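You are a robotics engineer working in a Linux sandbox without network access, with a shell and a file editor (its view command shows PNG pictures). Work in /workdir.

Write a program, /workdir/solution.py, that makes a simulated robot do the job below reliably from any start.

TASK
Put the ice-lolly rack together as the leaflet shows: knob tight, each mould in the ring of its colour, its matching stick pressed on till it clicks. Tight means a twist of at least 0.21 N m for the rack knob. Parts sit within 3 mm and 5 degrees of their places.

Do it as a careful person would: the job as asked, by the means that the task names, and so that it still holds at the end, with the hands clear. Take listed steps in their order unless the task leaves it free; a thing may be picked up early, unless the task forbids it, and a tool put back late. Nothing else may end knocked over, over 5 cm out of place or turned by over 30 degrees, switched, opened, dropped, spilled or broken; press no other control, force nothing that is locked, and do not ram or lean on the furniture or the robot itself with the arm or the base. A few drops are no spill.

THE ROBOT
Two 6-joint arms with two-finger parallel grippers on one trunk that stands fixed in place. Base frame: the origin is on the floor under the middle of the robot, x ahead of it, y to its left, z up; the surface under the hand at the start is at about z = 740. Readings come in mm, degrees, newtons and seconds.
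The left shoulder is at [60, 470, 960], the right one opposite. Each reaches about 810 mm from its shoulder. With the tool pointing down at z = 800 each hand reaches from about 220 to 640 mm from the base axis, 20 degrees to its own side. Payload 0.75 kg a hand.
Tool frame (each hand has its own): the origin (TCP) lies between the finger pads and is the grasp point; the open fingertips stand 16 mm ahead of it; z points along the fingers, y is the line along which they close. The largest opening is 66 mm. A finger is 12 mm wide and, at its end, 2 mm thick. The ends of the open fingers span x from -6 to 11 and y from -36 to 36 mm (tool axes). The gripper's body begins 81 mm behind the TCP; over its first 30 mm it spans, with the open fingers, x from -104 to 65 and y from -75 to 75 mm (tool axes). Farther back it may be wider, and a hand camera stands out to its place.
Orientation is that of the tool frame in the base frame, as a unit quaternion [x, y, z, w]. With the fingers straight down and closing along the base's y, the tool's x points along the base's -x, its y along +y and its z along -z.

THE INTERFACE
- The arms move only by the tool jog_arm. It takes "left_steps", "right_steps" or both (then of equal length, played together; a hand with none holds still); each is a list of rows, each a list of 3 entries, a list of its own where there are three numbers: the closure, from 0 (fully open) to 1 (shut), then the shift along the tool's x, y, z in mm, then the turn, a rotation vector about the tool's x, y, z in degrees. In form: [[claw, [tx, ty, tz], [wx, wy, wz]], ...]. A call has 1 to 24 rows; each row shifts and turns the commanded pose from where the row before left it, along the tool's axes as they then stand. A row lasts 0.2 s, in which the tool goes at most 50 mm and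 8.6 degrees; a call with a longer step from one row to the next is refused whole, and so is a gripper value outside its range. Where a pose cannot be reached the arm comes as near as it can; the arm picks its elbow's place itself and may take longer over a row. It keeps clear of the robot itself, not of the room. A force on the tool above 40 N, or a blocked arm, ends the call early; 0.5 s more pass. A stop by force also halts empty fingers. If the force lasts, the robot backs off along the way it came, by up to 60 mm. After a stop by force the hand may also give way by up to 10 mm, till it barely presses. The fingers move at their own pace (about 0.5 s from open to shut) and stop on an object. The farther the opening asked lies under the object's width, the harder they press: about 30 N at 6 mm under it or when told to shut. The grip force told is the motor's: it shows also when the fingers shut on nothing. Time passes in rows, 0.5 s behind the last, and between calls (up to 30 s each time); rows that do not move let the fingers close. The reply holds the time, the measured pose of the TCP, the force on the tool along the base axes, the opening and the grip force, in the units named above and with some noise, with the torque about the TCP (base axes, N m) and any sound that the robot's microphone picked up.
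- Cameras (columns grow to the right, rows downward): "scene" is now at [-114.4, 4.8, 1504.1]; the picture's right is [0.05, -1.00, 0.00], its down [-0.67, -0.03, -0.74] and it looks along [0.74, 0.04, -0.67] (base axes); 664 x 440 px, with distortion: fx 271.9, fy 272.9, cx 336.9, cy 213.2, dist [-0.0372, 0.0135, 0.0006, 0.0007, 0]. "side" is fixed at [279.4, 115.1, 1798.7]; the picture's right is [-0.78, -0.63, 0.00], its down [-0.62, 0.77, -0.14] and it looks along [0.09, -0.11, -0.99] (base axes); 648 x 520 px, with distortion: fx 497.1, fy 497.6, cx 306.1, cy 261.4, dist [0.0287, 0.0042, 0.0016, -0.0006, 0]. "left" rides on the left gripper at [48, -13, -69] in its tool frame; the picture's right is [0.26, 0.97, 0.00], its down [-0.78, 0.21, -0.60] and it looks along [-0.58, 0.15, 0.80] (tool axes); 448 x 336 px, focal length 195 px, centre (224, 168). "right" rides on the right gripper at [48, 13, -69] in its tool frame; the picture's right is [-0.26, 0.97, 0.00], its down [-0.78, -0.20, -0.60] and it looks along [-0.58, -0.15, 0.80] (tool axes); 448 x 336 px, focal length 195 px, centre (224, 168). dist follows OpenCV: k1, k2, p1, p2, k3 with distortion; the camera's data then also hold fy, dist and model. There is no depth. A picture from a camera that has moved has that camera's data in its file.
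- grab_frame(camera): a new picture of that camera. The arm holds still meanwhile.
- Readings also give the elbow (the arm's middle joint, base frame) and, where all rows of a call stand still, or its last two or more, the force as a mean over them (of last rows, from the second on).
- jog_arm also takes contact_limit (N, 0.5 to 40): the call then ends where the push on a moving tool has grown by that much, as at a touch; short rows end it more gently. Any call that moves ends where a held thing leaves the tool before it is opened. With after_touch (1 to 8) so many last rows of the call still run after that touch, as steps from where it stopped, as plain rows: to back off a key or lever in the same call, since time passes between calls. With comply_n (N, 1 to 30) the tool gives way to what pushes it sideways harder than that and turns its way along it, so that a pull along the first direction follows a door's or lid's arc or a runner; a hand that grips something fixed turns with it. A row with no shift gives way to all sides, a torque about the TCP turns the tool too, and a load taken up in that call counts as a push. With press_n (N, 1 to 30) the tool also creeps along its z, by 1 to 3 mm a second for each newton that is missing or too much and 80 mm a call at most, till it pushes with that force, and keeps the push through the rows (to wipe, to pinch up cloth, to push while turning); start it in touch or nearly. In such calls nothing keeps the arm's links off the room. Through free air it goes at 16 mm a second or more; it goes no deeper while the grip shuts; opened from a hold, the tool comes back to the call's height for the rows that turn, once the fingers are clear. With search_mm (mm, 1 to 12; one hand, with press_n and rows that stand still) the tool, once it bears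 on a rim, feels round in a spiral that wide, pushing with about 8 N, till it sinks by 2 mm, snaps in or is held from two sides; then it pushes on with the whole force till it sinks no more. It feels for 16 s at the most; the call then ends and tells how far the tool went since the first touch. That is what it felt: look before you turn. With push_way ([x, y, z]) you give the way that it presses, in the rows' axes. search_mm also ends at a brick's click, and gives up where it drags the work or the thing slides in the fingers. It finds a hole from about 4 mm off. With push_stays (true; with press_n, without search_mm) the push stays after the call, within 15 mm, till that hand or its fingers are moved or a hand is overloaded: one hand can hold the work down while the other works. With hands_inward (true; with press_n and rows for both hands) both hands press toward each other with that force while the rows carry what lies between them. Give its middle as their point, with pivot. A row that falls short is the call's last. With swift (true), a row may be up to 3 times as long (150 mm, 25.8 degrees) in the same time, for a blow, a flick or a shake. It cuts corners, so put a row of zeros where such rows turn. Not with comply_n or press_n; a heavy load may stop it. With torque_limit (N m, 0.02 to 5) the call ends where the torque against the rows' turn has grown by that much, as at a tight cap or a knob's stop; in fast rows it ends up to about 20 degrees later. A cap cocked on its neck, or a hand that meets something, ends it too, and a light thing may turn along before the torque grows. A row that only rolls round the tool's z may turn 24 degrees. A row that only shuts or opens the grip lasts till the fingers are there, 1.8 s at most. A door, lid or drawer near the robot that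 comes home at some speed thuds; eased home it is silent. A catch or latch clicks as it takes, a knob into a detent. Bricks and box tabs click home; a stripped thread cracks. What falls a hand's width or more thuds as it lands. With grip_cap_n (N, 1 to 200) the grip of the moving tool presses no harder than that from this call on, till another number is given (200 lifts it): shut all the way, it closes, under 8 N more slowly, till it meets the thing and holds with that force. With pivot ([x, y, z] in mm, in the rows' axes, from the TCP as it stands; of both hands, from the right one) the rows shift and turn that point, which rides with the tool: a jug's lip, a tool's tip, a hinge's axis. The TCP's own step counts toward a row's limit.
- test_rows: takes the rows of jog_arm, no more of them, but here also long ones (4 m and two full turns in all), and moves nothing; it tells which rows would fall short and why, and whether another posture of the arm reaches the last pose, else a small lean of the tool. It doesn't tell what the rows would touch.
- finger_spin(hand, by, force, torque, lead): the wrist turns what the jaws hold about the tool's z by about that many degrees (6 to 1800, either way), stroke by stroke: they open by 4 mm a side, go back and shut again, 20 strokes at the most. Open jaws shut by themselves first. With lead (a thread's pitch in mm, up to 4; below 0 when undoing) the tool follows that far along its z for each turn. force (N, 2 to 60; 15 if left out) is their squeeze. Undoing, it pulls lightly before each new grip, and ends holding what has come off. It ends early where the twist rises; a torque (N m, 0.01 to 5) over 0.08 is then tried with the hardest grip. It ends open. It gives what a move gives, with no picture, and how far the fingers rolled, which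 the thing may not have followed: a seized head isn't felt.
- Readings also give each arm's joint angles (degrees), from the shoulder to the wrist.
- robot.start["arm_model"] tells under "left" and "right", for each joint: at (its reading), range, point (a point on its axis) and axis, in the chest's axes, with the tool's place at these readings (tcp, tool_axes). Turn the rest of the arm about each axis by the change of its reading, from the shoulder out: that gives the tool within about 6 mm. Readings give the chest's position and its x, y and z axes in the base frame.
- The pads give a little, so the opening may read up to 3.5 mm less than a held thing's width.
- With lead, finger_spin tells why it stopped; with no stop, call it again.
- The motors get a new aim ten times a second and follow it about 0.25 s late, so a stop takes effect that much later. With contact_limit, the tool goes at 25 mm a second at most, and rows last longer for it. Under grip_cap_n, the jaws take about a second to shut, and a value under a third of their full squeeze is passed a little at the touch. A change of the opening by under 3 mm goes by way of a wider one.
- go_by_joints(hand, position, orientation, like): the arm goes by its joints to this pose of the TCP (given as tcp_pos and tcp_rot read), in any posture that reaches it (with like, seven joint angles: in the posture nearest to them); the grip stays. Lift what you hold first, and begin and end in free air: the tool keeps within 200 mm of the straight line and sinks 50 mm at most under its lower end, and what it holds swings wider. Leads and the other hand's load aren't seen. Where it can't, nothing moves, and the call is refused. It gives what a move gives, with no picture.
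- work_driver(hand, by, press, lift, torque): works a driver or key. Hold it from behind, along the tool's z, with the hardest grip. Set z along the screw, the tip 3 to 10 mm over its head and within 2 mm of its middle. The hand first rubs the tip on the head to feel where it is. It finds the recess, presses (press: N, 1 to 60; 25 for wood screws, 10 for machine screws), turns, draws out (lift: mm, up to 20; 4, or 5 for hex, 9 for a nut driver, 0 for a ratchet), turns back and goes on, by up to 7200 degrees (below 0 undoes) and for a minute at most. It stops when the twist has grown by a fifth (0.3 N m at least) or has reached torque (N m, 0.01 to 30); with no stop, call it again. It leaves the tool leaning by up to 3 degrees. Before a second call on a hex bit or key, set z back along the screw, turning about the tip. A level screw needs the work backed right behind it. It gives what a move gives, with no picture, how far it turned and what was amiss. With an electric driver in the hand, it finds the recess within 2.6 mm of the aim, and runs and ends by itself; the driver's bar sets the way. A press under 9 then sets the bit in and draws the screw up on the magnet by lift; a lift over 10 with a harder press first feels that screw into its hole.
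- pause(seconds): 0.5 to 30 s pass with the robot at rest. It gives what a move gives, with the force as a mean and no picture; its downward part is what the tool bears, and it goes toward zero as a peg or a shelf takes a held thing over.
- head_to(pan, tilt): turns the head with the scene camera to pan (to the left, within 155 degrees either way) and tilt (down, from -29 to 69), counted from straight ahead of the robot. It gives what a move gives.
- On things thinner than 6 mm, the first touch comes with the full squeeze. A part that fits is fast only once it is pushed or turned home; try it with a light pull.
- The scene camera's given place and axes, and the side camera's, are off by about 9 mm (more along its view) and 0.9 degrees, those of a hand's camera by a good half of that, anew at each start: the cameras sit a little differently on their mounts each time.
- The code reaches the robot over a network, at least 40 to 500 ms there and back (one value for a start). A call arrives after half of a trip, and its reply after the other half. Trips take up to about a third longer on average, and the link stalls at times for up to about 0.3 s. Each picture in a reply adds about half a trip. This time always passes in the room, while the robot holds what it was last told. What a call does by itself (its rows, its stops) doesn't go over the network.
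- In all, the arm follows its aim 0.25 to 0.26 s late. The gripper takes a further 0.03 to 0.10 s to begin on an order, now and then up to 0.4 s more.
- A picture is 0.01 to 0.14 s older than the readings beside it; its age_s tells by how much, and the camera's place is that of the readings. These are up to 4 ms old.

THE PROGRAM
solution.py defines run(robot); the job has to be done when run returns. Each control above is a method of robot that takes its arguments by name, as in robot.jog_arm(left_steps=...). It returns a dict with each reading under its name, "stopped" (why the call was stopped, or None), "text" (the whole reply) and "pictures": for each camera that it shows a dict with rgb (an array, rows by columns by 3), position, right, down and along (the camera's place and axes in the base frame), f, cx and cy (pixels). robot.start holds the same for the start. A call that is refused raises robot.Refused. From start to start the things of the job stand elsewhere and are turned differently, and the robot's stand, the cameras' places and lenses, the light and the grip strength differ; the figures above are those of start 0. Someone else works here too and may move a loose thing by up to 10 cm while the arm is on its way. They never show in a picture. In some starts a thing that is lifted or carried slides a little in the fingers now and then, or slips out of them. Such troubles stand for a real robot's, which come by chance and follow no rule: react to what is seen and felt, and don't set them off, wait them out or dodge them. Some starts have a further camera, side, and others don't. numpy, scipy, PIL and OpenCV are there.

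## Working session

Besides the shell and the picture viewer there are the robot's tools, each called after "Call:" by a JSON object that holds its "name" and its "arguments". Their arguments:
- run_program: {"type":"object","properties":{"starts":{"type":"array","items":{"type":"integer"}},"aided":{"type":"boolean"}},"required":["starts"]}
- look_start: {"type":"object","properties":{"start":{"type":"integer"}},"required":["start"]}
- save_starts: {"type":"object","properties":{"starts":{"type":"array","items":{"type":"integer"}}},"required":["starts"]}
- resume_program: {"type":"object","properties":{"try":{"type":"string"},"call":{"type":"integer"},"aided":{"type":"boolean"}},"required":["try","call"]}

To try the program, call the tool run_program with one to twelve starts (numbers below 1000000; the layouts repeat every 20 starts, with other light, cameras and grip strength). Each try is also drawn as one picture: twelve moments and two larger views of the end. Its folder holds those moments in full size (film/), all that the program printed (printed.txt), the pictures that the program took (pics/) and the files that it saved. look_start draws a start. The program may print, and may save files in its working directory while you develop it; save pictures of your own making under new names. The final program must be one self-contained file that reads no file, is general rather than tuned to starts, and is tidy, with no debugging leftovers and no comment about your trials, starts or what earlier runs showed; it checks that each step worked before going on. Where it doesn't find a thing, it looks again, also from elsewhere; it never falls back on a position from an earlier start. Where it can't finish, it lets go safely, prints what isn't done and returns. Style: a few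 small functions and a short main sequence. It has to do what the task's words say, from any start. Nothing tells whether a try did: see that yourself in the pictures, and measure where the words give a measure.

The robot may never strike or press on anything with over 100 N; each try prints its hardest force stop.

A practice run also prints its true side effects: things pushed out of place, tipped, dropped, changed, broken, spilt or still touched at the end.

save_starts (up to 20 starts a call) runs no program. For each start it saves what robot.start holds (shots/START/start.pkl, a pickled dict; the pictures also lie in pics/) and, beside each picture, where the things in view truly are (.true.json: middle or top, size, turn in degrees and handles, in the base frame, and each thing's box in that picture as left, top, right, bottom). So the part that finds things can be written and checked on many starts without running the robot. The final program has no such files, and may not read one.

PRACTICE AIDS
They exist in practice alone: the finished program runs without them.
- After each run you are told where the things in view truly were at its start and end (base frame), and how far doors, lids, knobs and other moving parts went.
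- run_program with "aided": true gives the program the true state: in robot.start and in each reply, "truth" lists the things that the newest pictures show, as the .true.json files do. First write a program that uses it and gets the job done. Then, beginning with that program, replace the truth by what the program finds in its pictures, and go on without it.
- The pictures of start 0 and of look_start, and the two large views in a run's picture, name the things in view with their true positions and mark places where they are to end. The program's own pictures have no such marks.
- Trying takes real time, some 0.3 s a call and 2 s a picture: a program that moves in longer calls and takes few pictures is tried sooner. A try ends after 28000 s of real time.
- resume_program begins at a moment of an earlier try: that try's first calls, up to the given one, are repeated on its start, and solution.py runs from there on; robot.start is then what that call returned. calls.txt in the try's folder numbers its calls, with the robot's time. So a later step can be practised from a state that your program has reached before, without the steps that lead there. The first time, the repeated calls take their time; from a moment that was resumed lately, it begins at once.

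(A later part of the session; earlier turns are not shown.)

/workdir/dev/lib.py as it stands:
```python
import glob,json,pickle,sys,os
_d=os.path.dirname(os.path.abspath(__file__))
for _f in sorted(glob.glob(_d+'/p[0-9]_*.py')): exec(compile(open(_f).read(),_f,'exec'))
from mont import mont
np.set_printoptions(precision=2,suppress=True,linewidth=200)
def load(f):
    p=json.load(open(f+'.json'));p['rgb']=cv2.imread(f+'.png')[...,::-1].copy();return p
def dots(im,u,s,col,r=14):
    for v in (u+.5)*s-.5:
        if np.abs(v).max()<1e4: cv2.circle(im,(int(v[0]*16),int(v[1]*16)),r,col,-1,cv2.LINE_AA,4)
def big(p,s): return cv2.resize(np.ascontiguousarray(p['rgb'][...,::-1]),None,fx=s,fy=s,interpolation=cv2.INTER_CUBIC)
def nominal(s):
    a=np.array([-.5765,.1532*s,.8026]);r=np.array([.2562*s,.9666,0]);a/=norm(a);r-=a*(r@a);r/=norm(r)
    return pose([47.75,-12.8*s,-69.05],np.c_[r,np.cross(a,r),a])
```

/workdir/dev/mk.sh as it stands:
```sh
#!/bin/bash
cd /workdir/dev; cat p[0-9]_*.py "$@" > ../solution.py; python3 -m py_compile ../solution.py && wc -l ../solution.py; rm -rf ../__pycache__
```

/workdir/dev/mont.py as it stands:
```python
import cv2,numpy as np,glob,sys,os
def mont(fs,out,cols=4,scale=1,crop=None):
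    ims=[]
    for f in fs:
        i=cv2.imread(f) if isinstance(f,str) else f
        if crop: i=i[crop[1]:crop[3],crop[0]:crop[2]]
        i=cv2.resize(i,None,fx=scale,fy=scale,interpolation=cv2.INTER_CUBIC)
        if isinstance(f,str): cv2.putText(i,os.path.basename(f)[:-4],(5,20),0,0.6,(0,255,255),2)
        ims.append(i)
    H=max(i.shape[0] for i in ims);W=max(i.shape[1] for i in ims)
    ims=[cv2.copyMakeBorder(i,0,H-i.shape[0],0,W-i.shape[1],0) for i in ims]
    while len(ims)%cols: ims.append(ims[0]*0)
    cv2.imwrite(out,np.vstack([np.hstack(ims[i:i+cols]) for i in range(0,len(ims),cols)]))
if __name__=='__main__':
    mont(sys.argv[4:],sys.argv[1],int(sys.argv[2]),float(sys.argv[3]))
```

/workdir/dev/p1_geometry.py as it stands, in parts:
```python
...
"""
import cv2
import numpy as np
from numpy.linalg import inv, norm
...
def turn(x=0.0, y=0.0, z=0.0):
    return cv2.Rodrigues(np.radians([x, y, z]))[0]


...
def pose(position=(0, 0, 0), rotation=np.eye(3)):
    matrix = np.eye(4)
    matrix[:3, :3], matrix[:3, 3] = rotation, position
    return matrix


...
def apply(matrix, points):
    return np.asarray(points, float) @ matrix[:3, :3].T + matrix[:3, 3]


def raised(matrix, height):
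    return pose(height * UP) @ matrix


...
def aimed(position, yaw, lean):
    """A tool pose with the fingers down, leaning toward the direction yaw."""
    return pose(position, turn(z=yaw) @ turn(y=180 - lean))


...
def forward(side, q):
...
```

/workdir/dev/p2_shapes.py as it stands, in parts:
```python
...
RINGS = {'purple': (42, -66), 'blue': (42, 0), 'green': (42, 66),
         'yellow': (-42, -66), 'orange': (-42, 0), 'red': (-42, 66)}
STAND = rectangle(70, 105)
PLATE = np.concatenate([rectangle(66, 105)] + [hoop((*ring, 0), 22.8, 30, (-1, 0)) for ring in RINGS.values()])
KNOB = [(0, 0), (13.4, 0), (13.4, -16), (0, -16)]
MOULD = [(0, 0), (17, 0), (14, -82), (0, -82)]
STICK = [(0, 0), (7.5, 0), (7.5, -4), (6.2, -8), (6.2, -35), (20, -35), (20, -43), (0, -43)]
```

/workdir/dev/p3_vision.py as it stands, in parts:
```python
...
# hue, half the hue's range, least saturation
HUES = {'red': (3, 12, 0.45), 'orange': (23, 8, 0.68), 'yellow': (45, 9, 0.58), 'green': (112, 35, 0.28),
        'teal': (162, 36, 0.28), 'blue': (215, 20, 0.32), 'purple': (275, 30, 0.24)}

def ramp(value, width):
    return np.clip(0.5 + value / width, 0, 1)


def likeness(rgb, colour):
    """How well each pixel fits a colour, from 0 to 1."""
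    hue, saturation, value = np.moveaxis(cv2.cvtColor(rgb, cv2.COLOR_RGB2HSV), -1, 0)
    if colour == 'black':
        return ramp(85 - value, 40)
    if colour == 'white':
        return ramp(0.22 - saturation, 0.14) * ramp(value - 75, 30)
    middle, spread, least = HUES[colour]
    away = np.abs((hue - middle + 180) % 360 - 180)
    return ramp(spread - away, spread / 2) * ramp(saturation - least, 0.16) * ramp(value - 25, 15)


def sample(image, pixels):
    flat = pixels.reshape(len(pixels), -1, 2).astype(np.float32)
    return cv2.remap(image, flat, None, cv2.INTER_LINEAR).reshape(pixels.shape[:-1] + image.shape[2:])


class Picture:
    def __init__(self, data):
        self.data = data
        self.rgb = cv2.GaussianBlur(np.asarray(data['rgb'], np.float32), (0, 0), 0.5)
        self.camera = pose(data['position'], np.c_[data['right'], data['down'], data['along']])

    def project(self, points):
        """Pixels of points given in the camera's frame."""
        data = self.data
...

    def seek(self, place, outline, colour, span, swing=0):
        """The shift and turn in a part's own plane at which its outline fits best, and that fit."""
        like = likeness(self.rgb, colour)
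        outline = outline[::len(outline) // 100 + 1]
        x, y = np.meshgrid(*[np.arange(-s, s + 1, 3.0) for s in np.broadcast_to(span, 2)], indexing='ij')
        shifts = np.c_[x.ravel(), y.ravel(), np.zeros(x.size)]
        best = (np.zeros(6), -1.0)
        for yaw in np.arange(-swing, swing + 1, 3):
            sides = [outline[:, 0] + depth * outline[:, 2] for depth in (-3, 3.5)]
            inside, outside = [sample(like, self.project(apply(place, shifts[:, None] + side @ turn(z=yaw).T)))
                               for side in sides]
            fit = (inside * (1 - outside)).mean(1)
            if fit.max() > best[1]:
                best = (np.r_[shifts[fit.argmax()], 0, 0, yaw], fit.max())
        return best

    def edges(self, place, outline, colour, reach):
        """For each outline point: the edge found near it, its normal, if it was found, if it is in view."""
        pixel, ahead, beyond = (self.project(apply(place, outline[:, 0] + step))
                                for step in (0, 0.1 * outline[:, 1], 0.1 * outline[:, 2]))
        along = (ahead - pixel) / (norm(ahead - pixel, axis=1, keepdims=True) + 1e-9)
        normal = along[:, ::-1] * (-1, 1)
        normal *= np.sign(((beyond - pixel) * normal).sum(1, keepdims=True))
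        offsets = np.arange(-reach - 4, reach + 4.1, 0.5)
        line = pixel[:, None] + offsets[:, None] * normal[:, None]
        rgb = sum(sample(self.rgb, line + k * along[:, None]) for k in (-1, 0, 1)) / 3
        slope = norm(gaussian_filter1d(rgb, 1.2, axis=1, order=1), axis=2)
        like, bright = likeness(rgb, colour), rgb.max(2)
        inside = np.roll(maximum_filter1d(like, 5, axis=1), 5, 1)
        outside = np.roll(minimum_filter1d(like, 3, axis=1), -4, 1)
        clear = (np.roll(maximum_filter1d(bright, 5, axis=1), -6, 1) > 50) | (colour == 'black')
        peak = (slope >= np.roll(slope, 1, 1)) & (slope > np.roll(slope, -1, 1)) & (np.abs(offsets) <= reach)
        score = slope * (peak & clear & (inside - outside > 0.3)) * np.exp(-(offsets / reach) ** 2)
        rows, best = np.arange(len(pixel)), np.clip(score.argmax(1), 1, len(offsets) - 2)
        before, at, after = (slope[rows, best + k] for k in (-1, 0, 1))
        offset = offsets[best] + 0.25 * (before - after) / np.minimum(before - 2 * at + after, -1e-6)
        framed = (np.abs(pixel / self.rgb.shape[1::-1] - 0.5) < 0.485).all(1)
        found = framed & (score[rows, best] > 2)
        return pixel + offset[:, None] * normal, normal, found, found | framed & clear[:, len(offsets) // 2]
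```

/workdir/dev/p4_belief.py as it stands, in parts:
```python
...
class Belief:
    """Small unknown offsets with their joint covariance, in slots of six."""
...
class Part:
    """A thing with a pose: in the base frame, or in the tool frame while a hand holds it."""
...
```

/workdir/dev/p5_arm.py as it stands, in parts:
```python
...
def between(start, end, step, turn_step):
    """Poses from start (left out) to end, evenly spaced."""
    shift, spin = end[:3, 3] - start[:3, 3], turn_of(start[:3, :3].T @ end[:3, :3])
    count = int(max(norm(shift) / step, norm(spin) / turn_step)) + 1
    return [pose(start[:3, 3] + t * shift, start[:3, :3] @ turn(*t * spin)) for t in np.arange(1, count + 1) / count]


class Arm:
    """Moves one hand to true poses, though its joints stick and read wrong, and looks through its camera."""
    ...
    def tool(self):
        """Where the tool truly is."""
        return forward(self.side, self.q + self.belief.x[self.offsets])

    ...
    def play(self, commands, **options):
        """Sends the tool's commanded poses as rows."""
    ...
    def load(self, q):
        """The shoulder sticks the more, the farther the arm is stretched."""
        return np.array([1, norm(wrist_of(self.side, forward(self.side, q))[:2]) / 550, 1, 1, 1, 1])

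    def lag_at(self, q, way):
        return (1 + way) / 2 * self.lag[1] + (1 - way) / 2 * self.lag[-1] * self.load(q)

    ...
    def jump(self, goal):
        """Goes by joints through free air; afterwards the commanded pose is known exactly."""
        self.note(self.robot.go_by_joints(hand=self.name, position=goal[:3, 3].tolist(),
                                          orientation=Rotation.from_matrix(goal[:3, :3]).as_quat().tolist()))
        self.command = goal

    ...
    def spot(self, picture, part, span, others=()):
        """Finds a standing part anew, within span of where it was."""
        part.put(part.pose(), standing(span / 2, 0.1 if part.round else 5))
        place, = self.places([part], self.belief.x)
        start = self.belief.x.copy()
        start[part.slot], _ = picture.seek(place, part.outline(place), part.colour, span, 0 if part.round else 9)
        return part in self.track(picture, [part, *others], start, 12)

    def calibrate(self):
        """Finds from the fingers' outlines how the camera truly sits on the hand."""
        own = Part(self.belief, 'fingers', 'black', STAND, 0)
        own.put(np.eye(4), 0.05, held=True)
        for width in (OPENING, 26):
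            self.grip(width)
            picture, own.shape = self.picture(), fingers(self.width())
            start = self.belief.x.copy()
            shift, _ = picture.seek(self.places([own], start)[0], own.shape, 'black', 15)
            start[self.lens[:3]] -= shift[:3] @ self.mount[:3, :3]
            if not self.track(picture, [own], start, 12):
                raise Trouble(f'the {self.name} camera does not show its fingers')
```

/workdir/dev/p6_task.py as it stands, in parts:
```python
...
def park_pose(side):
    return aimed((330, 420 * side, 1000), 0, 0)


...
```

```bash
cd /workdir/runs; cat 010_start0/log.txt | sed 's/TRUTH rack knob/K/; s/TRUTH lolly stand/S/; s/ 0 {}//' | cut -c1-200 | awk '{printf "%s%s", $0, ($2=="S")?"\n":" "}'
```

```text
[157] roll 3 None q [62.5 46.5 64.8 -4.1 70.4 55.4] tool [316.6  -2.7 817.4] F [-3.9, 7.8, -3.1] T [-0.44, -0.24, 0.1] w 23.2 216.7 [158] K [314.0, 2.0, 814.0] 164.0 [158] S [314.0, 2.0, 774.0] -83.0
[159] roll 3 None q [62.3 46.4 64.9 -4.  70.5 52.2] tool [317.3  -1.7 817.3] F [-7.9, 16.2, -4.6] T [-0.48, -0.22, 0.11] w 23.2 218.6 [160] K [314.0, 3.0, 814.0] 161.0 [160] S [314.0, 3.0, 774.0] -86.0
[161] roll 3 None q [62.3 46.4 65.  -3.9 70.3 50.4] tool [317.5  -1.8 817.3] F [0.0, -1.6, 0.7] T [0.24, -0.08, 0.46] w 23.2 220.4 [162] K [315.0, 3.0, 814.0] 160.0 [162] S [315.0, 3.0, 774.0] -87.0
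[163] roll 3 None q [62.3 46.6 64.7 -4.1 70.6 47. ] tool [318.1  -1.5 817.1] F [0.2, 0.1, -0.1] T [-0.03, 0.18, 0.31] w 23.2 222.2 [164] K [315.0, 3.0, 814.0] 156.0 [164] S [315.0, 3.0, 774.0] -90.0
[165] roll 3 None q [62.2 46.5 64.8 -4.  70.6 43.8] tool [318.1  -1.2 817.1] F [-6.1, 9.2, -3.3] T [-0.31, -0.18, 0.19] w 23.2 224.1 [166] K [315.0, 3.0, 814.0] 154.0 [166] S [315.0, 3.0, 774.0] -91.0
[167] roll 3 None q [62.2 46.6 64.8 -3.9 70.6 41.6] tool [318.2  -1.2 817. ] F [3.5, -8.3, 2.6] T [0.36, 0.07, 0.55] w 23.2 225.9 [168] K [315.0, 3.0, 814.0] 152.0 [168] S [315.0, 3.0, 774.0] -91.0
[169] roll 3 None q [62.2 46.5 64.8 -4.1 70.5 37.7] tool [318.5  -1.  817. ] F [-4.8, 9.0, -2.1] T [-0.28, -0.2, 0.21] w 23.2 227.8 [170] K [316.0, 4.0, 814.0] 148.0 [170] S [316.0, 4.0, 774.0] -94.0
[171] roll 3 None q [62.1 46.4 65.1 -3.9 70.2 35.8] tool [318.6  -1.  817. ] F [5.6, -12.0, 3.7] T [0.39, 0.06, 0.59] w 23.2 229.6 [172] K [316.0, 4.0, 814.0] 147.0 [172] S [316.0, 4.0, 774.0] -94.0
[173] roll 3 None q [62.1 46.4 65.  -3.9 70.3 31.7] tool [318.6  -1.  817.3] F [-4.2, 8.4, -2.6] T [-0.33, -0.13, 0.26] w 23.2 231.5 [174] K [316.0, 4.0, 814.0] 143.0 [174] S [316.0, 4.0, 774.0] -98.0
[175] roll 3 None q [62.1 46.5 64.9 -4.  70.6 28.1] tool [318.4  -0.5 817.2] F [-0.2, -0.1, 0.9] T [0.18, 0.41, 0.19] w 23.2 233.3 [176] K [316.0, 4.0, 814.0] 140.0 [176] S [316.0, 4.0, 774.0] -101.0
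[177] roll 3 None q [62.1 46.1 65.6 -4.1 69.4 26.5] tool [319.6  -1.2 816.8] F [-8.7, 14.6, 15.6] T [0.23, 0.17, 0.44] w 23.2 235.2 [178] K [316.0, 4.0, 814.0] 139.0 [178] S [316.0, 4.0, 774.0] -101.0
[179] roll 3 None q [62.  46.2 65.6 -3.9 68.9 23.3] tool [320.7  -2.7 816.6] F [-6.8, 11.0, 19.6] T [0.27, 0.2, 0.5] w 23.2 237.0 [180] K [317.0, 3.0, 814.0] 139.0 [180] S [317.0, 3.0, 774.0] -102.0
[181] roll 3 None q [62.  46.2 65.6 -4.  68.7 20.5] tool [321.1  -3.1 816.3] F [-1.2, 1.6, 20.6] T [0.16, 0.4, 0.5] w 23.2 238.9 [182] K [317.0, 3.0, 814.0] 138.0 [182] S [317.0, 3.0, 774.0] -102.0
[183] roll 3 None q [62.  46.2 65.7 -4.1 68.4 17.3] tool [321.4  -3.4 816. ] F [-7.6, 11.1, 18.4] T [0.14, 0.19, 0.44] w 23.0 240.8 [184] K [317.0, 3.0, 814.0] 138.0 [184] S [317.0, 3.0, 774.0] -102.0
[185] roll 3 None q [62.  46.2 65.7 -4.1 68.3 14.4] tool [321.6  -3.8 815.7] F [-1.7, 2.0, 21.0] T [0.2, 0.27, 0.43] w 23.0 242.6 [186] K [317.0, 3.0, 814.0] 137.0 [186] S [317.0, 3.0, 774.0] -102.0
[187] roll 3 None q [62.  46.3 65.6 -4.1 68.2 11.4] tool [322.   -4.2 815.6] F [-9.4, 16.4, 17.4] T [-0.01, 0.26, 0.55] w 23.0 244.5 [188] K [317.0, 3.0, 814.0] 137.0 [188] S [317.0, 3.0, 774.0] -102.0
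[189] roll 3 None q [62.  46.3 65.6 -4.1 68.1  8.7] tool [322.1  -4.6 815.4] F [-4.9, 8.2, 19.7] T [0.14, 0.31, 0.59] w 22.7 246.3 [190] K [317.0, 2.0, 814.0] 137.0 [190] S [317.0, 2.0, 774.0] -102.0
[191] roll 3 None q [62.1 46.4 65.5 -4.1 68.1  5.5] tool [322.3  -5.3 815.3] F [-1.5, 3.7, 20.0] T [0.17, 0.45, 0.54] w 22.7 248.2 [192] K [317.0, 2.0, 814.0] 136.0 [192] S [317.0, 2.0, 774.0] -102.0
[193] roll 3 None q [62.  46.4 65.5 -4.  67.9  2.7] tool [322.4  -5.8 815.2] F [2.0, -4.9, 21.0] T [0.25, 0.34, 0.59] w 22.7 250.1 [194] K [317.0, 2.0, 814.0] 136.0 [194] S [317.0, 2.0, 774.0] -102.0
[195] roll 3 None q [62.  46.4 65.5 -4.  67.8  0.3] tool [322.5  -6.  815. ] F [-5.1, 8.7, 16.4] T [0.08, 0.4, 0.67] w 22.7 251.9 [196] K [317.0, 2.0, 814.0] 135.0 [196] S [317.0, 2.0, 774.0] -102.0
[197] roll 3 None q [62.1 46.4 65.6 -4.1 67.6 -2.7] tool [322.4  -6.5 814.6] F [-4.9, 8.3, 17.5] T [-0.02, 0.43, 0.62] w 22.7 253.8 [198] K [317.0, 2.0, 814.0] 135.0 [198] S [317.0, 2.0, 774.0] -102.0
[199] roll 3 None q [62.1 46.5 65.5 -4.  67.6 -6.8] tool [322.2  -6.6 814.3] F [-7.0, 10.3, 17.6] T [0.05, 0.09, 0.44] w 22.4 255.6 [200] K [317.0, 2.0, 814.0] 134.0 [200] S [317.0, 2.0, 774.0] -102.0
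[201] roll 3 None q [62.1 46.5 65.5 -4.  67.5 -9.6] tool [322.2  -6.9 813.9] F [-3.6, 4.6, 20.2] T [0.06, 0.47, 0.56] w 22.4 257.4 [202] K [317.0, 2.0, 814.0] 134.0 [202] S [317.0, 2.0, 774.0] -102.0
[203] roll 3 None q [ 62.2  46.5  65.6  -4.   67.3 -12.4] tool [321.9  -7.4 813.4] F [-4.3, 7.8, 18.5] T [0.09, 0.32, 0.59] w 22.4 259.3 [204] K [317.0, 2.0, 814.0] 134.0 [204] S [317.0, 2.0, 774.0] -102.0
```

```bash
cd /workdir/dev; cat > e9.py <<'E'

def mv(self, goal, step, gain, dead, rows=1):
        path = [self.tool()]
        path += between(path[-1], goal, step, 6)
        commands, anchor, since = [], self.q, self.q
        for q in map(self.joints, path[1:]):
            moving = np.abs(q - anchor) > (dead or 0.08)
            way = np.where(moving, np.sign(q - anchor), self.way*(0 if dead else 1))
            since, anchor, self.way = np.where(way != self.way, anchor, since), np.where(moving, q, anchor), way
            commands.append(forward(self.side, q + self.lag_at(q, way)))
        self.play(commands)
        miss = np.clip(q - self.q, -0.6, 0.6) * np.clip(np.abs(q - since) / 0.3, 0.4, 1) * gain
        self.lag[1] += miss * (self.way > 0)
        self.lag[-1] += miss * (self.way < 0) / self.load(q)
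        return self.tool()[:3,3]-goal[:3,3], q-self.q
def run(robot):
    b=Belief();arm=Arm(robot,'left',b);Arm(robot,'right',b).jump(park_pose(-1));arm.jump(park_pose(1));arm.jump(aimed((320,100,950),0,0))
    import copy;lag0=copy.deepcopy(arm.lag);rng=np.random.default_rng(0)
    for name,(gain,dead,st,step) in dict(A=(.6,0,3,3.5),B=(.2,0,3,3.5),C=(.2,.15,3,3.5),D=(.2,0,6,7),E=(.2,.15,6,7),F=(.2,0,6,1.2),G=(0,0,3,3.5)).items():
        arm.lag=copy.deepcopy(lag0);E=[];Q=[]
        for i in range(10):
            g=aimed((268,15,820)+rng.normal(size=3)*8,0,5) if i%2 else aimed((310,-20,850)+rng.normal(size=3)*8,40,0)
            mv(arm,raised(g,st*5+12),25,gain,0)
            for k in range(5,-1,-1):
                e,q=mv(arm,raised(g,st*k),step,gain,dead)
                if k<4: E.append(e);Q.append(q)
        E=np.array(E);r=norm(E[:,:2],axis=1)
        print(name,'mean',E.mean(0),'rms',np.sqrt((r**2).mean()).round(2),'<1',(r<1).mean(),'<1.5',(r<1.5).mean(),'z',E[:,2].std().round(2),'q',np.round(np.mean(Q,0),2).tolist(),np.round(np.std(Q,0),2).tolist(),'lag1corr',np.corrcoef(E[:-1,1],E[1:,1])[0,1].round(2))
E
./mk.sh e9.py dbg.py
```

```text
713 ../solution.py
```

Call:
{"name": "run_program", "arguments": {"starts": [0,27], "aided": true}}

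```text
start 0: the program ran to its end; ended at 609 s after 493 calls; force stops 0; side effects: none; picture: runs/011_start0/film.png
truly, at the start (base frame, mm): lolly stand middle [490.0, -4.0, 774.0], turned -91.0 degrees; lolly rack plate middle [627.0, 230.0, 770.0], turned -90.0 degrees; red lolly mould middle [497.0, 230.0, 789.0], turned 180.0 degrees; orange lolly mould middle [427.0, 300.0, 789.0], turned 180.0 degrees; yellow lolly mould middle [497.0, 160.0, 789.0], turned 180.0 degrees; green lolly mould middle [427.0, 160.0, 789.0], turned 180.0 degrees; blue lolly mould middle [497.0, 300.0, 789.0], turned 180.0 degrees; purple lolly mould middle [427.0, 230.0, 789.0], turned 180.0 degrees; rack knob middle [627.0, 85.0, 767.0], turned 180.0 degrees; red lolly stick middle [446.0, -303.0, 807.0], turned 177.0 degrees; orange lolly stick middle [516.0, -307.0, 807.0], turned 177.0 degrees; yellow lolly stick middle [522.0, -167.0, 807.0], turned 177.0 degrees; green lolly stick middle [452.0, -163.0, 807.0], turned 177.0 degrees; blue lolly stick middle [449.0, -233.0, 807.0], turned 177.0 degrees; purple lolly stick middle [519.0, -237.0, 807.0], turned 177.0 degrees; mould board middle [462.0, 230.0, 750.0], turned -90.0 degrees
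truly, at the end (base frame, mm): lolly stand middle [490.0, -4.0, 774.0], turned -91.0 degrees; lolly rack plate middle [627.0, 230.0, 770.0], turned -90.0 degrees; red lolly mould middle [497.0, 230.0, 789.0], turned 180.0 degrees; orange lolly mould middle [427.0, 300.0, 789.0], turned 180.0 degrees; yellow lolly mould middle [497.0, 160.0, 789.0], turned 180.0 degrees; green lolly mould middle [427.0, 160.0, 789.0], turned 180.0 degrees; blue lolly mould middle [497.0, 300.0, 789.0], turned 180.0 degrees; purple lolly mould middle [427.0, 230.0, 789.0], turned 180.0 degrees; rack knob middle [627.0, 85.0, 767.0], turned 180.0 degrees; red lolly stick middle [446.0, -303.0, 807.0], turned 177.0 degrees; orange lolly stick middle [516.0, -307.0, 807.0], turned 177.0 degrees; yellow lolly stick middle [522.0, -167.0, 807.0], turned 177.0 degrees; green lolly stick middle [452.0, -163.0, 807.0], turned 177.0 degrees; blue lolly stick middle [449.0, -233.0, 807.0], turned 177.0 degrees; purple lolly stick middle [519.0, -237.0, 807.0], turned 177.0 degrees; mould board middle [462.0, 230.0, 750.0], turned -90.0 degrees
A mean [-0.  -0.3  0. ] rms 1.21 <1 0.65 <1.5 0.85 z 1.09 q [-0.01, -0.04, 0.08, -0.01, -0.02, 0.02] [0.06, 0.15, 0.24, 0.14, 0.28, 0.23] lag1corr -0.12
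B mean [ 0.1 -0.2 -0.1] rms 1.01 <1 0.75 <1.5 0.825 z 0.97 q [-0.0, -0.02, 0.02, 0.01, 0.04, 0.02] [0.06, 0.12, 0.24, 0.11, 0.21, 0.21] lag1corr 0.05
C mean [-0.  -0.2  0. ] rms 0.94 <1 0.75 <1.5 0.925 z 1.17 q [-0.02, -0.02, 0.05, 0.01, -0.0, -0.04] [0.05, 0.16, 0.2, 0.1, 0.23, 0.1] lag1corr 0.21
D mean [ 0.1  0.  -0.3] rms 0.83 <1 0.775 <1.5 0.95 z 0.54 q [-0.0, -0.02, -0.02, 0.04, 0.04, -0.03] [0.05, 0.14, 0.27, 0.16, 0.25, 0.17] lag1corr 0.38
E mean [-0.  -0.1 -0. ] rms 0.76 <1 0.875 <1.5 0.975 z 0.91 q [0.0, -0.02, 0.03, -0.02, -0.01, 0.03] [0.04, 0.13, 0.25, 0.09, 0.25, 0.12] lag1corr 0.21
F mean [ 0.   0.1 -0.5] rms 0.99 <1 0.675 <1.5 0.875 z 0.78 q [0.0, -0.03, -0.03, 0.02, 0.04, -0.01] [0.07, 0.15, 0.26, 0.12, 0.29, 0.18] lag1corr 0.3
G mean [ 0.7 -0.6 -1.3] rms 1.26 <1 0.475 <1.5 0.775 z 1.07 q [0.03, -0.12, -0.03, 0.01, 0.36, 0.03] [0.04, 0.15, 0.27, 0.12, 0.28, 0.17] lag1corr -0.02

start 27: the program ran to its end; ended at 605 s after 493 calls; force stops 0; side effects: none; picture: runs/011_start27/film.png
truly, at the start (base frame, mm): lolly stand middle [459.0, -12.0, 774.0], turned -88.0 degrees; lolly rack plate middle [620.0, 218.0, 770.0], turned -89.0 degrees; red lolly mould middle [497.0, 230.0, 789.0], turned 180.0 degrees; orange lolly mould middle [427.0, 300.0, 789.0], turned 180.0 degrees; yellow lolly mould middle [497.0, 160.0, 789.0], turned 180.0 degrees; green lolly mould middle [427.0, 160.0, 789.0], turned 180.0 degrees; blue lolly mould middle [497.0, 300.0, 789.0], turned 180.0 degrees; purple lolly mould middle [427.0, 230.0, 789.0], turned 180.0 degrees; rack knob middle [622.0, 73.0, 767.0], turned -179.0 degrees; red lolly stick middle [448.0, -344.0, 807.0], turned -176.0 degrees; orange lolly stick middle [518.0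, -340.0, 807.0], turned -176.0 degrees; yellow lolly stick middle [509.0, -200.0, 807.0], turned -176.0 degrees; green lolly stick middle [439.0, -205.0, 807.0], turned -176.0 degrees; blue lolly stick middle [443.0, -274.0, 807.0], turned -176.0 degrees; purple lolly stick middle [513.0, -270.0, 807.0], turned -176.0 degrees; mould board middle [462.0, 230.0, 750.0], turned -90.0 degrees
truly, at the end (base frame, mm): lolly stand middle [459.0, -12.0, 774.0], turned -88.0 degrees; lolly rack plate middle [620.0, 218.0, 770.0], turned -89.0 degrees; red lolly mould middle [497.0, 230.0, 789.0], turned 180.0 degrees; orange lolly mould middle [427.0, 300.0, 789.0], turned 180.0 degrees; yellow lolly mould middle [497.0, 160.0, 789.0], turned 180.0 degrees; green lolly mould middle [427.0, 160.0, 789.0], turned 180.0 degrees; blue lolly mould middle [497.0, 300.0, 789.0], turned 180.0 degrees; purple lolly mould middle [427.0, 230.0, 789.0], turned 180.0 degrees; rack knob middle [622.0, 73.0, 767.0], turned -179.0 degrees; red lolly stick middle [448.0, -344.0, 807.0], turned -176.0 degrees; orange lolly stick middle [518.0, -340.0, 807.0], turned -176.0 degrees; yellow lolly stick middle [509.0, -200.0, 807.0], turned -176.0 degrees; green lolly stick middle [439.0, -205.0, 807.0], turned -176.0 degrees; blue lolly stick middle [443.0, -274.0, 807.0], turned -176.0 degrees; purple lolly stick middle [513.0, -270.0, 807.0], turned -176.0 degrees; stick block middle [478.0, -272.0, 774.0], turned -86.0 degrees
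A mean [-0.1  0.2 -0.4] rms 0.87 <1 0.775 <1.5 0.925 z 0.93 q [-0.0, -0.03, -0.01, 0.01, -0.02, 0.02] [0.06, 0.13, 0.23, 0.14, 0.24, 0.12] lag1corr -0.2
B mean [ 0.  -0.  -0.2] rms 1.09 <1 0.65 <1.5 0.875 z 1.08 q [0.01, -0.01, -0.0, -0.03, 0.01, 0.0] [0.06, 0.13, 0.27, 0.15, 0.26, 0.16] lag1corr 0.24
C mean [-0.1 -0.2  0.2] rms 0.84 <1 0.75 <1.5 0.925 z 1.21 q [-0.01, 0.01, 0.02, -0.02, 0.0, -0.01] [0.05, 0.11, 0.21, 0.11, 0.23, 0.13] lag1corr 0.17
D mean [-0.1 -0.  -0.2] rms 1.05 <1 0.7 <1.5 0.9 z 1.22 q [-0.02, 0.0, -0.04, 0.02, 0.04, -0.06] [0.06, 0.14, 0.32, 0.14, 0.3, 0.15] lag1corr -0.21
E mean [-0.3 -0.2  0.3] rms 1.05 <1 0.6 <1.5 0.825 z 1.09 q [-0.05, 0.01, 0.05, 0.03, -0.07, -0.06] [0.05, 0.17, 0.3, 0.09, 0.29, 0.16] lag1corr 0.29
F mean [ 0.1 -0.5  0. ] rms 1.51 <1 0.525 <1.5 0.8 z 1.73 q [0.01, -0.07, 0.15, -0.04, -0.03, 0.0] [0.08, 0.19, 0.41, 0.16, 0.36, 0.2] lag1corr -0.39
G mean [ 0.8 -3.4  3. ] rms 3.69 <1 0.0 <1.5 0.0 z 2.9 q [-0.06, -0.29, 1.14, -0.05, -0.48, 0.04] [0.05, 0.22, 0.42, 0.11, 0.31, 0.15] lag1corr 0.53
```

```bash
cd /workdir/dev; python3 - <<'E'
s=open('p3_vision.py').read()
a=s.index("    def seek(");b=s.index("    def edges(")
s=s[:a]+'''    def seek(self, place, part, span, swing=0):
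        """The shift and turn in a part's own plane at which its outline fits best, and that fit."""
        like, shifts, best = likeness(self.rgb, part.colour), grid(15, 3), (np.zeros(6), -1.0)
        for cell, yaw in product(grid(span, 33), range(-swing, swing + 1, 3)):
            outline = part.outline(place @ pose(cell))
            outline = outline[::len(outline) // 100 + 1] @ turn(z=yaw).T
            deep, inside, outside = [
                sample(like, self.project(apply(place, cell + shifts[:, None] + outline[:, 0] + depth * outline[:, 2])))
                for depth in (-6, -2.5, 4)]
            fit = ((deep + inside) / 2 * (1 - outside)).mean(1)
            if fit.max() > best[1]:
                best = (np.r_[cell + shifts[fit.argmax()], 0, 0, yaw], fit.max())
        return best

'''+s[b:]
s=s.replace('''class Picture:''','''def grid(span, step):
    x, y = np.meshgrid(*[step * np.arange(-round(s / step), round(s / step) + 1.0) for s in np.broadcast_to(span, 2)])
    return np.c_[x.ravel(), y.ravel(), np.zeros(x.size)]


class Picture:''')
open('p3_vision.py','w').write(s)
s=open('p1_geometry.py').read()
s=s.replace("import cv2\n","from itertools import product\n\nimport cv2\n")
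open('p1_geometry.py','w').write(s)
s=open('p5_arm.py').read()
s=s.replace("picture.seek(place, part.outline(place), part.colour, span,","picture.seek(place, part, span,").replace("own.shape, 'black', 15)","own, 15)")
open('p5_arm.py','w').write(s)
E
cat > h2.py <<'E'
from lib import *
import time,re
def truth(i):
    T={}
    for f in glob.glob(f'../shots/{i%20}/pics/*.true.json'):
        for t in json.load(open(f))['things']: T[t['name']]=t
    return T
if __name__=='__main__':
  for d in sys.argv[1:]:
    fs=sorted(glob.glob(d+'/pics/0[01]?_scene.png'));f=fs[-1][:-4];P=Picture(load(f));T=truth(int(d.split('start')[1]));b=Belief();t0=time.time();out=[]
    L=[('lolly stand','white',STAND,752,(490,0),(120,120)),('lolly rack plate','white',PLATE,773,(620,220),(100,140)),('rack knob','teal',KNOB,786,(620,90),(70,140))]
    for c in RINGS: L+=[(c+' lolly mould',c,MOULD,830,(470,240),(140,170))]
    for c in RINGS: L+=[(c+' lolly stick',c,STICK,852,(500,-270),(140,190))]
    for n,c,sh,top,ce,sp in L:
        p=Part(b,n,c,sh,top);pl=inv(P.camera)@pose((*ce,top));s,fit=P.seek(pl,p,sp,0 if p.round else 12)
        e=s[:2]+ce-T[n]['centre'][:2];out.append(f'{n[:3]}{n[-5:-2]} {e[0]:.0f},{e[1]:.0f} ({fit:.2f})')
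    print(f,round(time.time()-t0,1),'; '.join(out))
E
python3 h2.py ../runs/004_start* ../runs/006_start0 ../runs/008_start{6,10}
```

```text
../runs/004_start0/pics/000_scene 14.3 lolsta 0,4 (0.70); lolpla -1,11 (0.18); rac kn -1,8 (0.58); purmou 52,25 (0.24); blumou 51,30 (0.27); gremou 22,8 (0.36); yelmou -6,2 (0.56); oramou -5,0 (0.66); redmou -63,4 (0.19); pursti 2,9 (0.30); blusti 6,2 (0.57); gresti 3,4 (0.65); yelsti -1,5 (0.53); orasti 2,4 (0.59); redsti 6,3 (0.72)
../runs/004_start12/pics/000_scene 14.4 lolsta -38,3 (0.70); lolpla -46,-7 (0.31); rac kn -49,-1 (0.70); purmou 10,13 (0.29); blumou -9,6 (0.32); gremou -20,2 (0.59); yelmou -45,-4 (0.56); oramou -32,-6 (0.54); redmou -18,1 (0.41); pursti -38,13 (0.42); blusti -37,13 (0.70); gresti -37,9 (0.73); yelsti -50,15 (0.45); orasti -46,20 (0.51); redsti -33,14 (0.75)
../runs/004_start8/pics/000_scene 15.5 lolsta 13,-2 (0.46); lolpla 20,68 (0.31); rac kn 26,-4 (0.79); purmou 72,28 (0.30); blumou 46,16 (0.47); gremou 28,5 (0.63); yelmou 15,-3 (0.63); oramou 23,6 (0.66); redmou 23,2 (0.46); pursti 19,-17 (0.33); blusti 20,-15 (0.77); gresti 19,-10 (0.73); yelsti 15,-9 (0.53); orasti 17,-16 (0.51); redsti 18,-17 (0.77)
../runs/006_start0/pics/016_scene 13.2 lolsta -3,4 (0.69); lolpla -4,5 (0.43); rac kn -4,8 (0.42); purmou 52,28 (0.25); blumou 51,30 (0.31); gremou 19,11 (0.34); yelmou -3,5 (0.58); oramou -8,0 (0.68); redmou 21,13 (0.40); pursti -1,9 (0.35); blusti 3,5 (0.58); gresti 3,4 (0.65); yelsti -4,8 (0.52); orasti 2,7 (0.62); redsti 3,6 (0.71)
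../runs/008_start6/pics/016_scene 13.6 lolsta -13,14 (0.83); lolpla -12,12 (0.34); rac kn -14,12 (0.63); purmou 51,40 (0.32); blumou 35,37 (0.35); gremou 7,17 (0.56); yelmou -12,11 (0.51); oramou -3,15 (0.66); redmou 23,28 (0.43); pursti -15,15 (0.58); blusti -11,13 (0.70); gresti -10,13 (0.74); yelsti -22,14 (0.51); orasti -22,18 (0.53); redsti -10,13 (0.75)
../runs/008_start10/pics/016_scene 15.6 lolsta -21,23 (0.91); lolpla -22,25 (0.48); rac kn -19,25 (0.65); purmou 35,39 (0.23); blumou 30,49 (0.33); gremou -3,25 (0.48); yelmou -18,23 (0.46); oramou -17,24 (0.60); redmou -16,22 (0.47); pursti -21,25 (0.59); blusti -21,23 (0.70); gresti -18,20 (0.77); yelsti -26,25 (0.56); orasti -27,28 (0.58); redsti -19,23 (0.80)
```

```bash
cd /workdir/dev; cat > h3.py <<'E'
from lib import *
L=[]
for f in ['../runs/006_start0/pics/016_scene','../runs/008_start10/pics/016_scene']:
    p=load(f);P=Picture(p);u=P.project(apply(inv(P.camera),(500,230,800))).astype(int)
    sl=np.s_[u[1]-40:u[1]+35,u[0]-50:u[0]+50]
    L.append(cv2.resize(np.ascontiguousarray(p['rgb'][sl][...,::-1]),None,fx=4.4,fy=4.4,interpolation=cv2.INTER_CUBIC))
    for c in ('purple','blue'): L.append(cv2.cvtColor(cv2.resize((likeness(P.rgb,c)[sl]*255).astype(np.uint8),None,fx=4.4,fy=4.4),cv2.COLOR_GRAY2BGR))
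mont(L,'../v/a.png',3,1)
E
python3 h3.py
```

```text
(no output)
```

View /workdir/v/a.png

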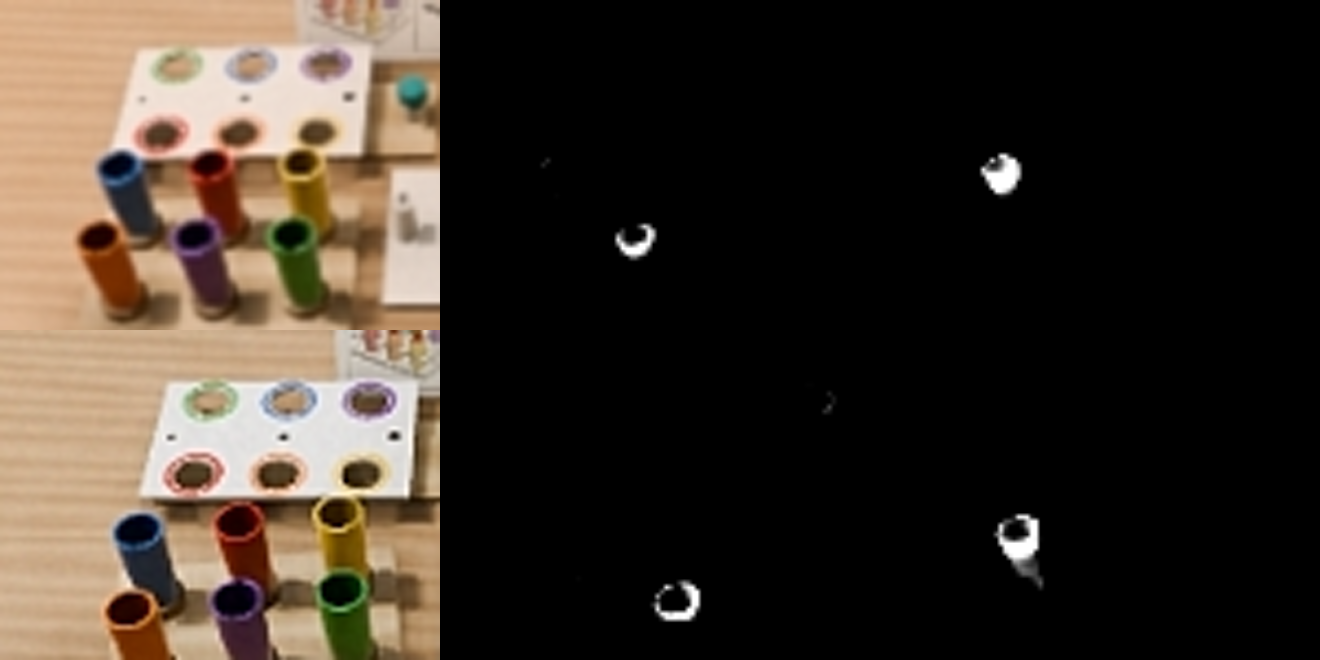

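```bash
cd /workdir/dev; cat > h4.py <<'E'
from lib import *
from h2 import truth
for f,s,off in [('../runs/006_start0/pics/016_scene',0,(-4,4)),('../runs/008_start10/pics/016_scene',10,(-18,23)),('../runs/008_start6/pics/016_scene',6,(-11,13))]:
    p=load(f);P=Picture(p);T=truth(s);hsv=cv2.cvtColor(P.rgb,cv2.COLOR_RGB2HSV)
    for c in RINGS:
        ce=np.array(T[c+' lolly mould']['centre'][:2])+off;d=P.camera[:2,3]-ce;d/=norm(d)
        pts=[(*ce,830)]+[(*(ce+16*d),z) for z in (822,810,798,786,774)]
        print(s,c,' | '.join('%3d %.2f %3d'%tuple(v) for v in cv2.cvtColor(sample(P.rgb,P.project(apply(inv(P.camera),pts))[None]),cv2.COLOR_RGB2HSV)[0]))
E
python3 h4.py
```

```text
0 purple 268 0.94  10 | 310 0.45  75 | 337 0.52  63 | 341 0.52  63 | 345 0.51  63 | 355 0.50  60
0 blue 230 0.87  21 | 212 0.54  86 | 221 0.27  45 | 220 0.20  44 | 219 0.18  45 | 233 0.08  42
0 green 119 1.00   9 |  82 0.86  63 |  77 0.93  60 |  78 0.92  63 |  77 0.93  61 |  70 0.84  59
0 yellow  30 1.00  47 |  39 0.87 122 |  40 1.00 107 |  40 1.00 110 |  44 0.90 113 |  54 0.69 107
0 orange   4 0.99  35 |  23 0.93 130 |  22 1.00 118 |  22 1.00 119 |  22 1.00 116 |  22 1.00 106
0 red   0 1.00  29 |  10 0.95 102 |  13 1.00  85 |  13 0.99  89 |  11 0.94  89 |   9 0.87  87
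10 purple 265 0.94  11 | 304 0.39  68 | 329 0.52  59 | 333 0.52  59 | 338 0.49  62 | 343 0.47  64
10 blue 233 1.00  16 | 214 0.49  79 | 222 0.29  46 | 222 0.29  44 | 217 0.28  44 | 225 0.11  36
10 green 120 0.96  10 | 100 0.59  98 |  83 1.00  57 |  83 0.97  62 |  81 0.95  62 |  77 0.93  58
10 yellow  32 1.00  45 |  40 0.81 124 |  40 1.00 105 |  40 1.00 102 |  50 0.84  94 |  93 0.75  48
10 orange   7 1.00  36 |  24 0.84 136 |  24 1.00 113 |  24 1.00 114 |  24 1.00 114 |  24 1.00 103
10 red   0 1.00  28 |   6 0.86  97 |  14 1.00  77 |  15 0.98  77 |   6 0.83  74 | 319 0.40  99
6 purple 257 0.87  15 | 316 0.55  53 | 328 0.52  53 | 325 0.51  56 | 330 0.47  56 | 340 0.44  51
6 blue 231 1.00  20 | 213 0.48  51 | 216 0.38  47 | 216 0.35  47 | 224 0.29  46 | 222 0.19  39
6 green 120 0.99   8 |  89 0.94  59 |  86 0.93  61 |  84 0.93  61 |  83 0.94  58 |  77 0.89  51
6 yellow  34 1.00  42 |  41 1.00 109 |  41 1.00 107 |  46 0.97  93 |  79 0.54 114 |  95 0.49 106
6 orange   8 1.00  33 |  23 1.00 112 |  24 1.00 119 |  26 0.99 118 |  25 1.00 116 |  25 0.99 101
6 red 359 0.97  28 |  11 0.99  74 |  13 0.95  77 |  11 0.95  77 |   0 0.75  82 |   2 0.76  75
```

```bash
cd /workdir/dev; python3 - <<'E'
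s=open('p3_vision.py').read()
a=s.index("HUES = {");b=s.index("def ramp")
s=s[:a]+'''HUES = {'red': (4, 13.5, 0.5), 'orange': (25.5, 7.5, 0.7), 'yellow': (46, 12, 0.6), 'green': (106, 44, 0.28),
        'teal': (162, 36, 0.28), 'blue': (218, 28, 0.18), 'purple': (300, 50, 0.24)}


'''+s[b:]
s=s.replace("ramp(value - 25, 15)","ramp(value - 20, 15)")
open('p3_vision.py','w').write(s)
E
python3 h2.py ../runs/004_start{8,12} ../runs/006_start0 ../runs/008_start{6,10}
```

```text
../runs/004_start8/pics/000_scene 13.5 lolsta 13,-2 (0.46); lolpla 20,68 (0.31); rac kn 26,-4 (0.79); purmou 30,7 (0.59); blumou 37,10 (0.58); gremou 22,2 (0.80); yelmou 18,-3 (0.64); oramou 23,6 (0.62); redmou 35,8 (0.55); pursti 22,-17 (0.35); blusti 20,-15 (0.81); gresti 19,-10 (0.65); yelsti 15,-9 (0.52); orasti 17,-16 (0.51); redsti 18,-17 (0.77)
../runs/004_start12/pics/000_scene 12.4 lolsta -38,3 (0.70); lolpla -46,-7 (0.31); rac kn -49,-1 (0.70); purmou -26,-2 (0.51); blumou -18,3 (0.47); gremou -29,-1 (0.78); yelmou -45,-4 (0.57); oramou -35,-9 (0.52); redmou -21,1 (0.49); pursti -44,16 (0.49); blusti -37,13 (0.74); gresti -37,9 (0.73); yelsti -50,15 (0.44); orasti -46,20 (0.47); redsti -36,14 (0.75)
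../runs/006_start0/pics/016_scene 13.3 lolsta -3,4 (0.69); lolpla -4,5 (0.43); rac kn -4,8 (0.42); purmou 16,10 (0.39); blumou 45,27 (0.33); gremou 10,8 (0.62); yelmou -6,5 (0.57); oramou -8,0 (0.65); redmou 3,7 (0.47); pursti 2,6 (0.66); blusti 3,5 (0.67); gresti 3,4 (0.74); yelsti -4,8 (0.51); orasti 2,7 (0.57); redsti 3,6 (0.75)
../runs/008_start6/pics/016_scene 13.5 lolsta -13,14 (0.83); lolpla -12,12 (0.34); rac kn -14,12 (0.63); purmou 3,16 (0.57); blumou 29,34 (0.45); gremou -2,14 (0.79); yelmou -12,11 (0.52); oramou -3,15 (0.62); redmou 5,19 (0.52); pursti -15,15 (0.63); blusti -11,13 (0.79); gresti -10,13 (0.76); yelsti -22,14 (0.49); orasti -22,18 (0.50); redsti -10,13 (0.79)
../runs/008_start10/pics/016_scene 12.6 lolsta -21,23 (0.91); lolpla -22,25 (0.48); rac kn -19,25 (0.65); purmou -4,27 (0.51); blumou 12,40 (0.42); gremou -15,22 (0.76); yelmou -24,20 (0.47); oramou -20,21 (0.57); redmou -16,22 (0.53); pursti -18,22 (0.70); blusti -18,23 (0.77); gresti -18,20 (0.75); yelsti -26,25 (0.54); orasti -27,28 (0.56); redsti -19,23 (0.81)
```

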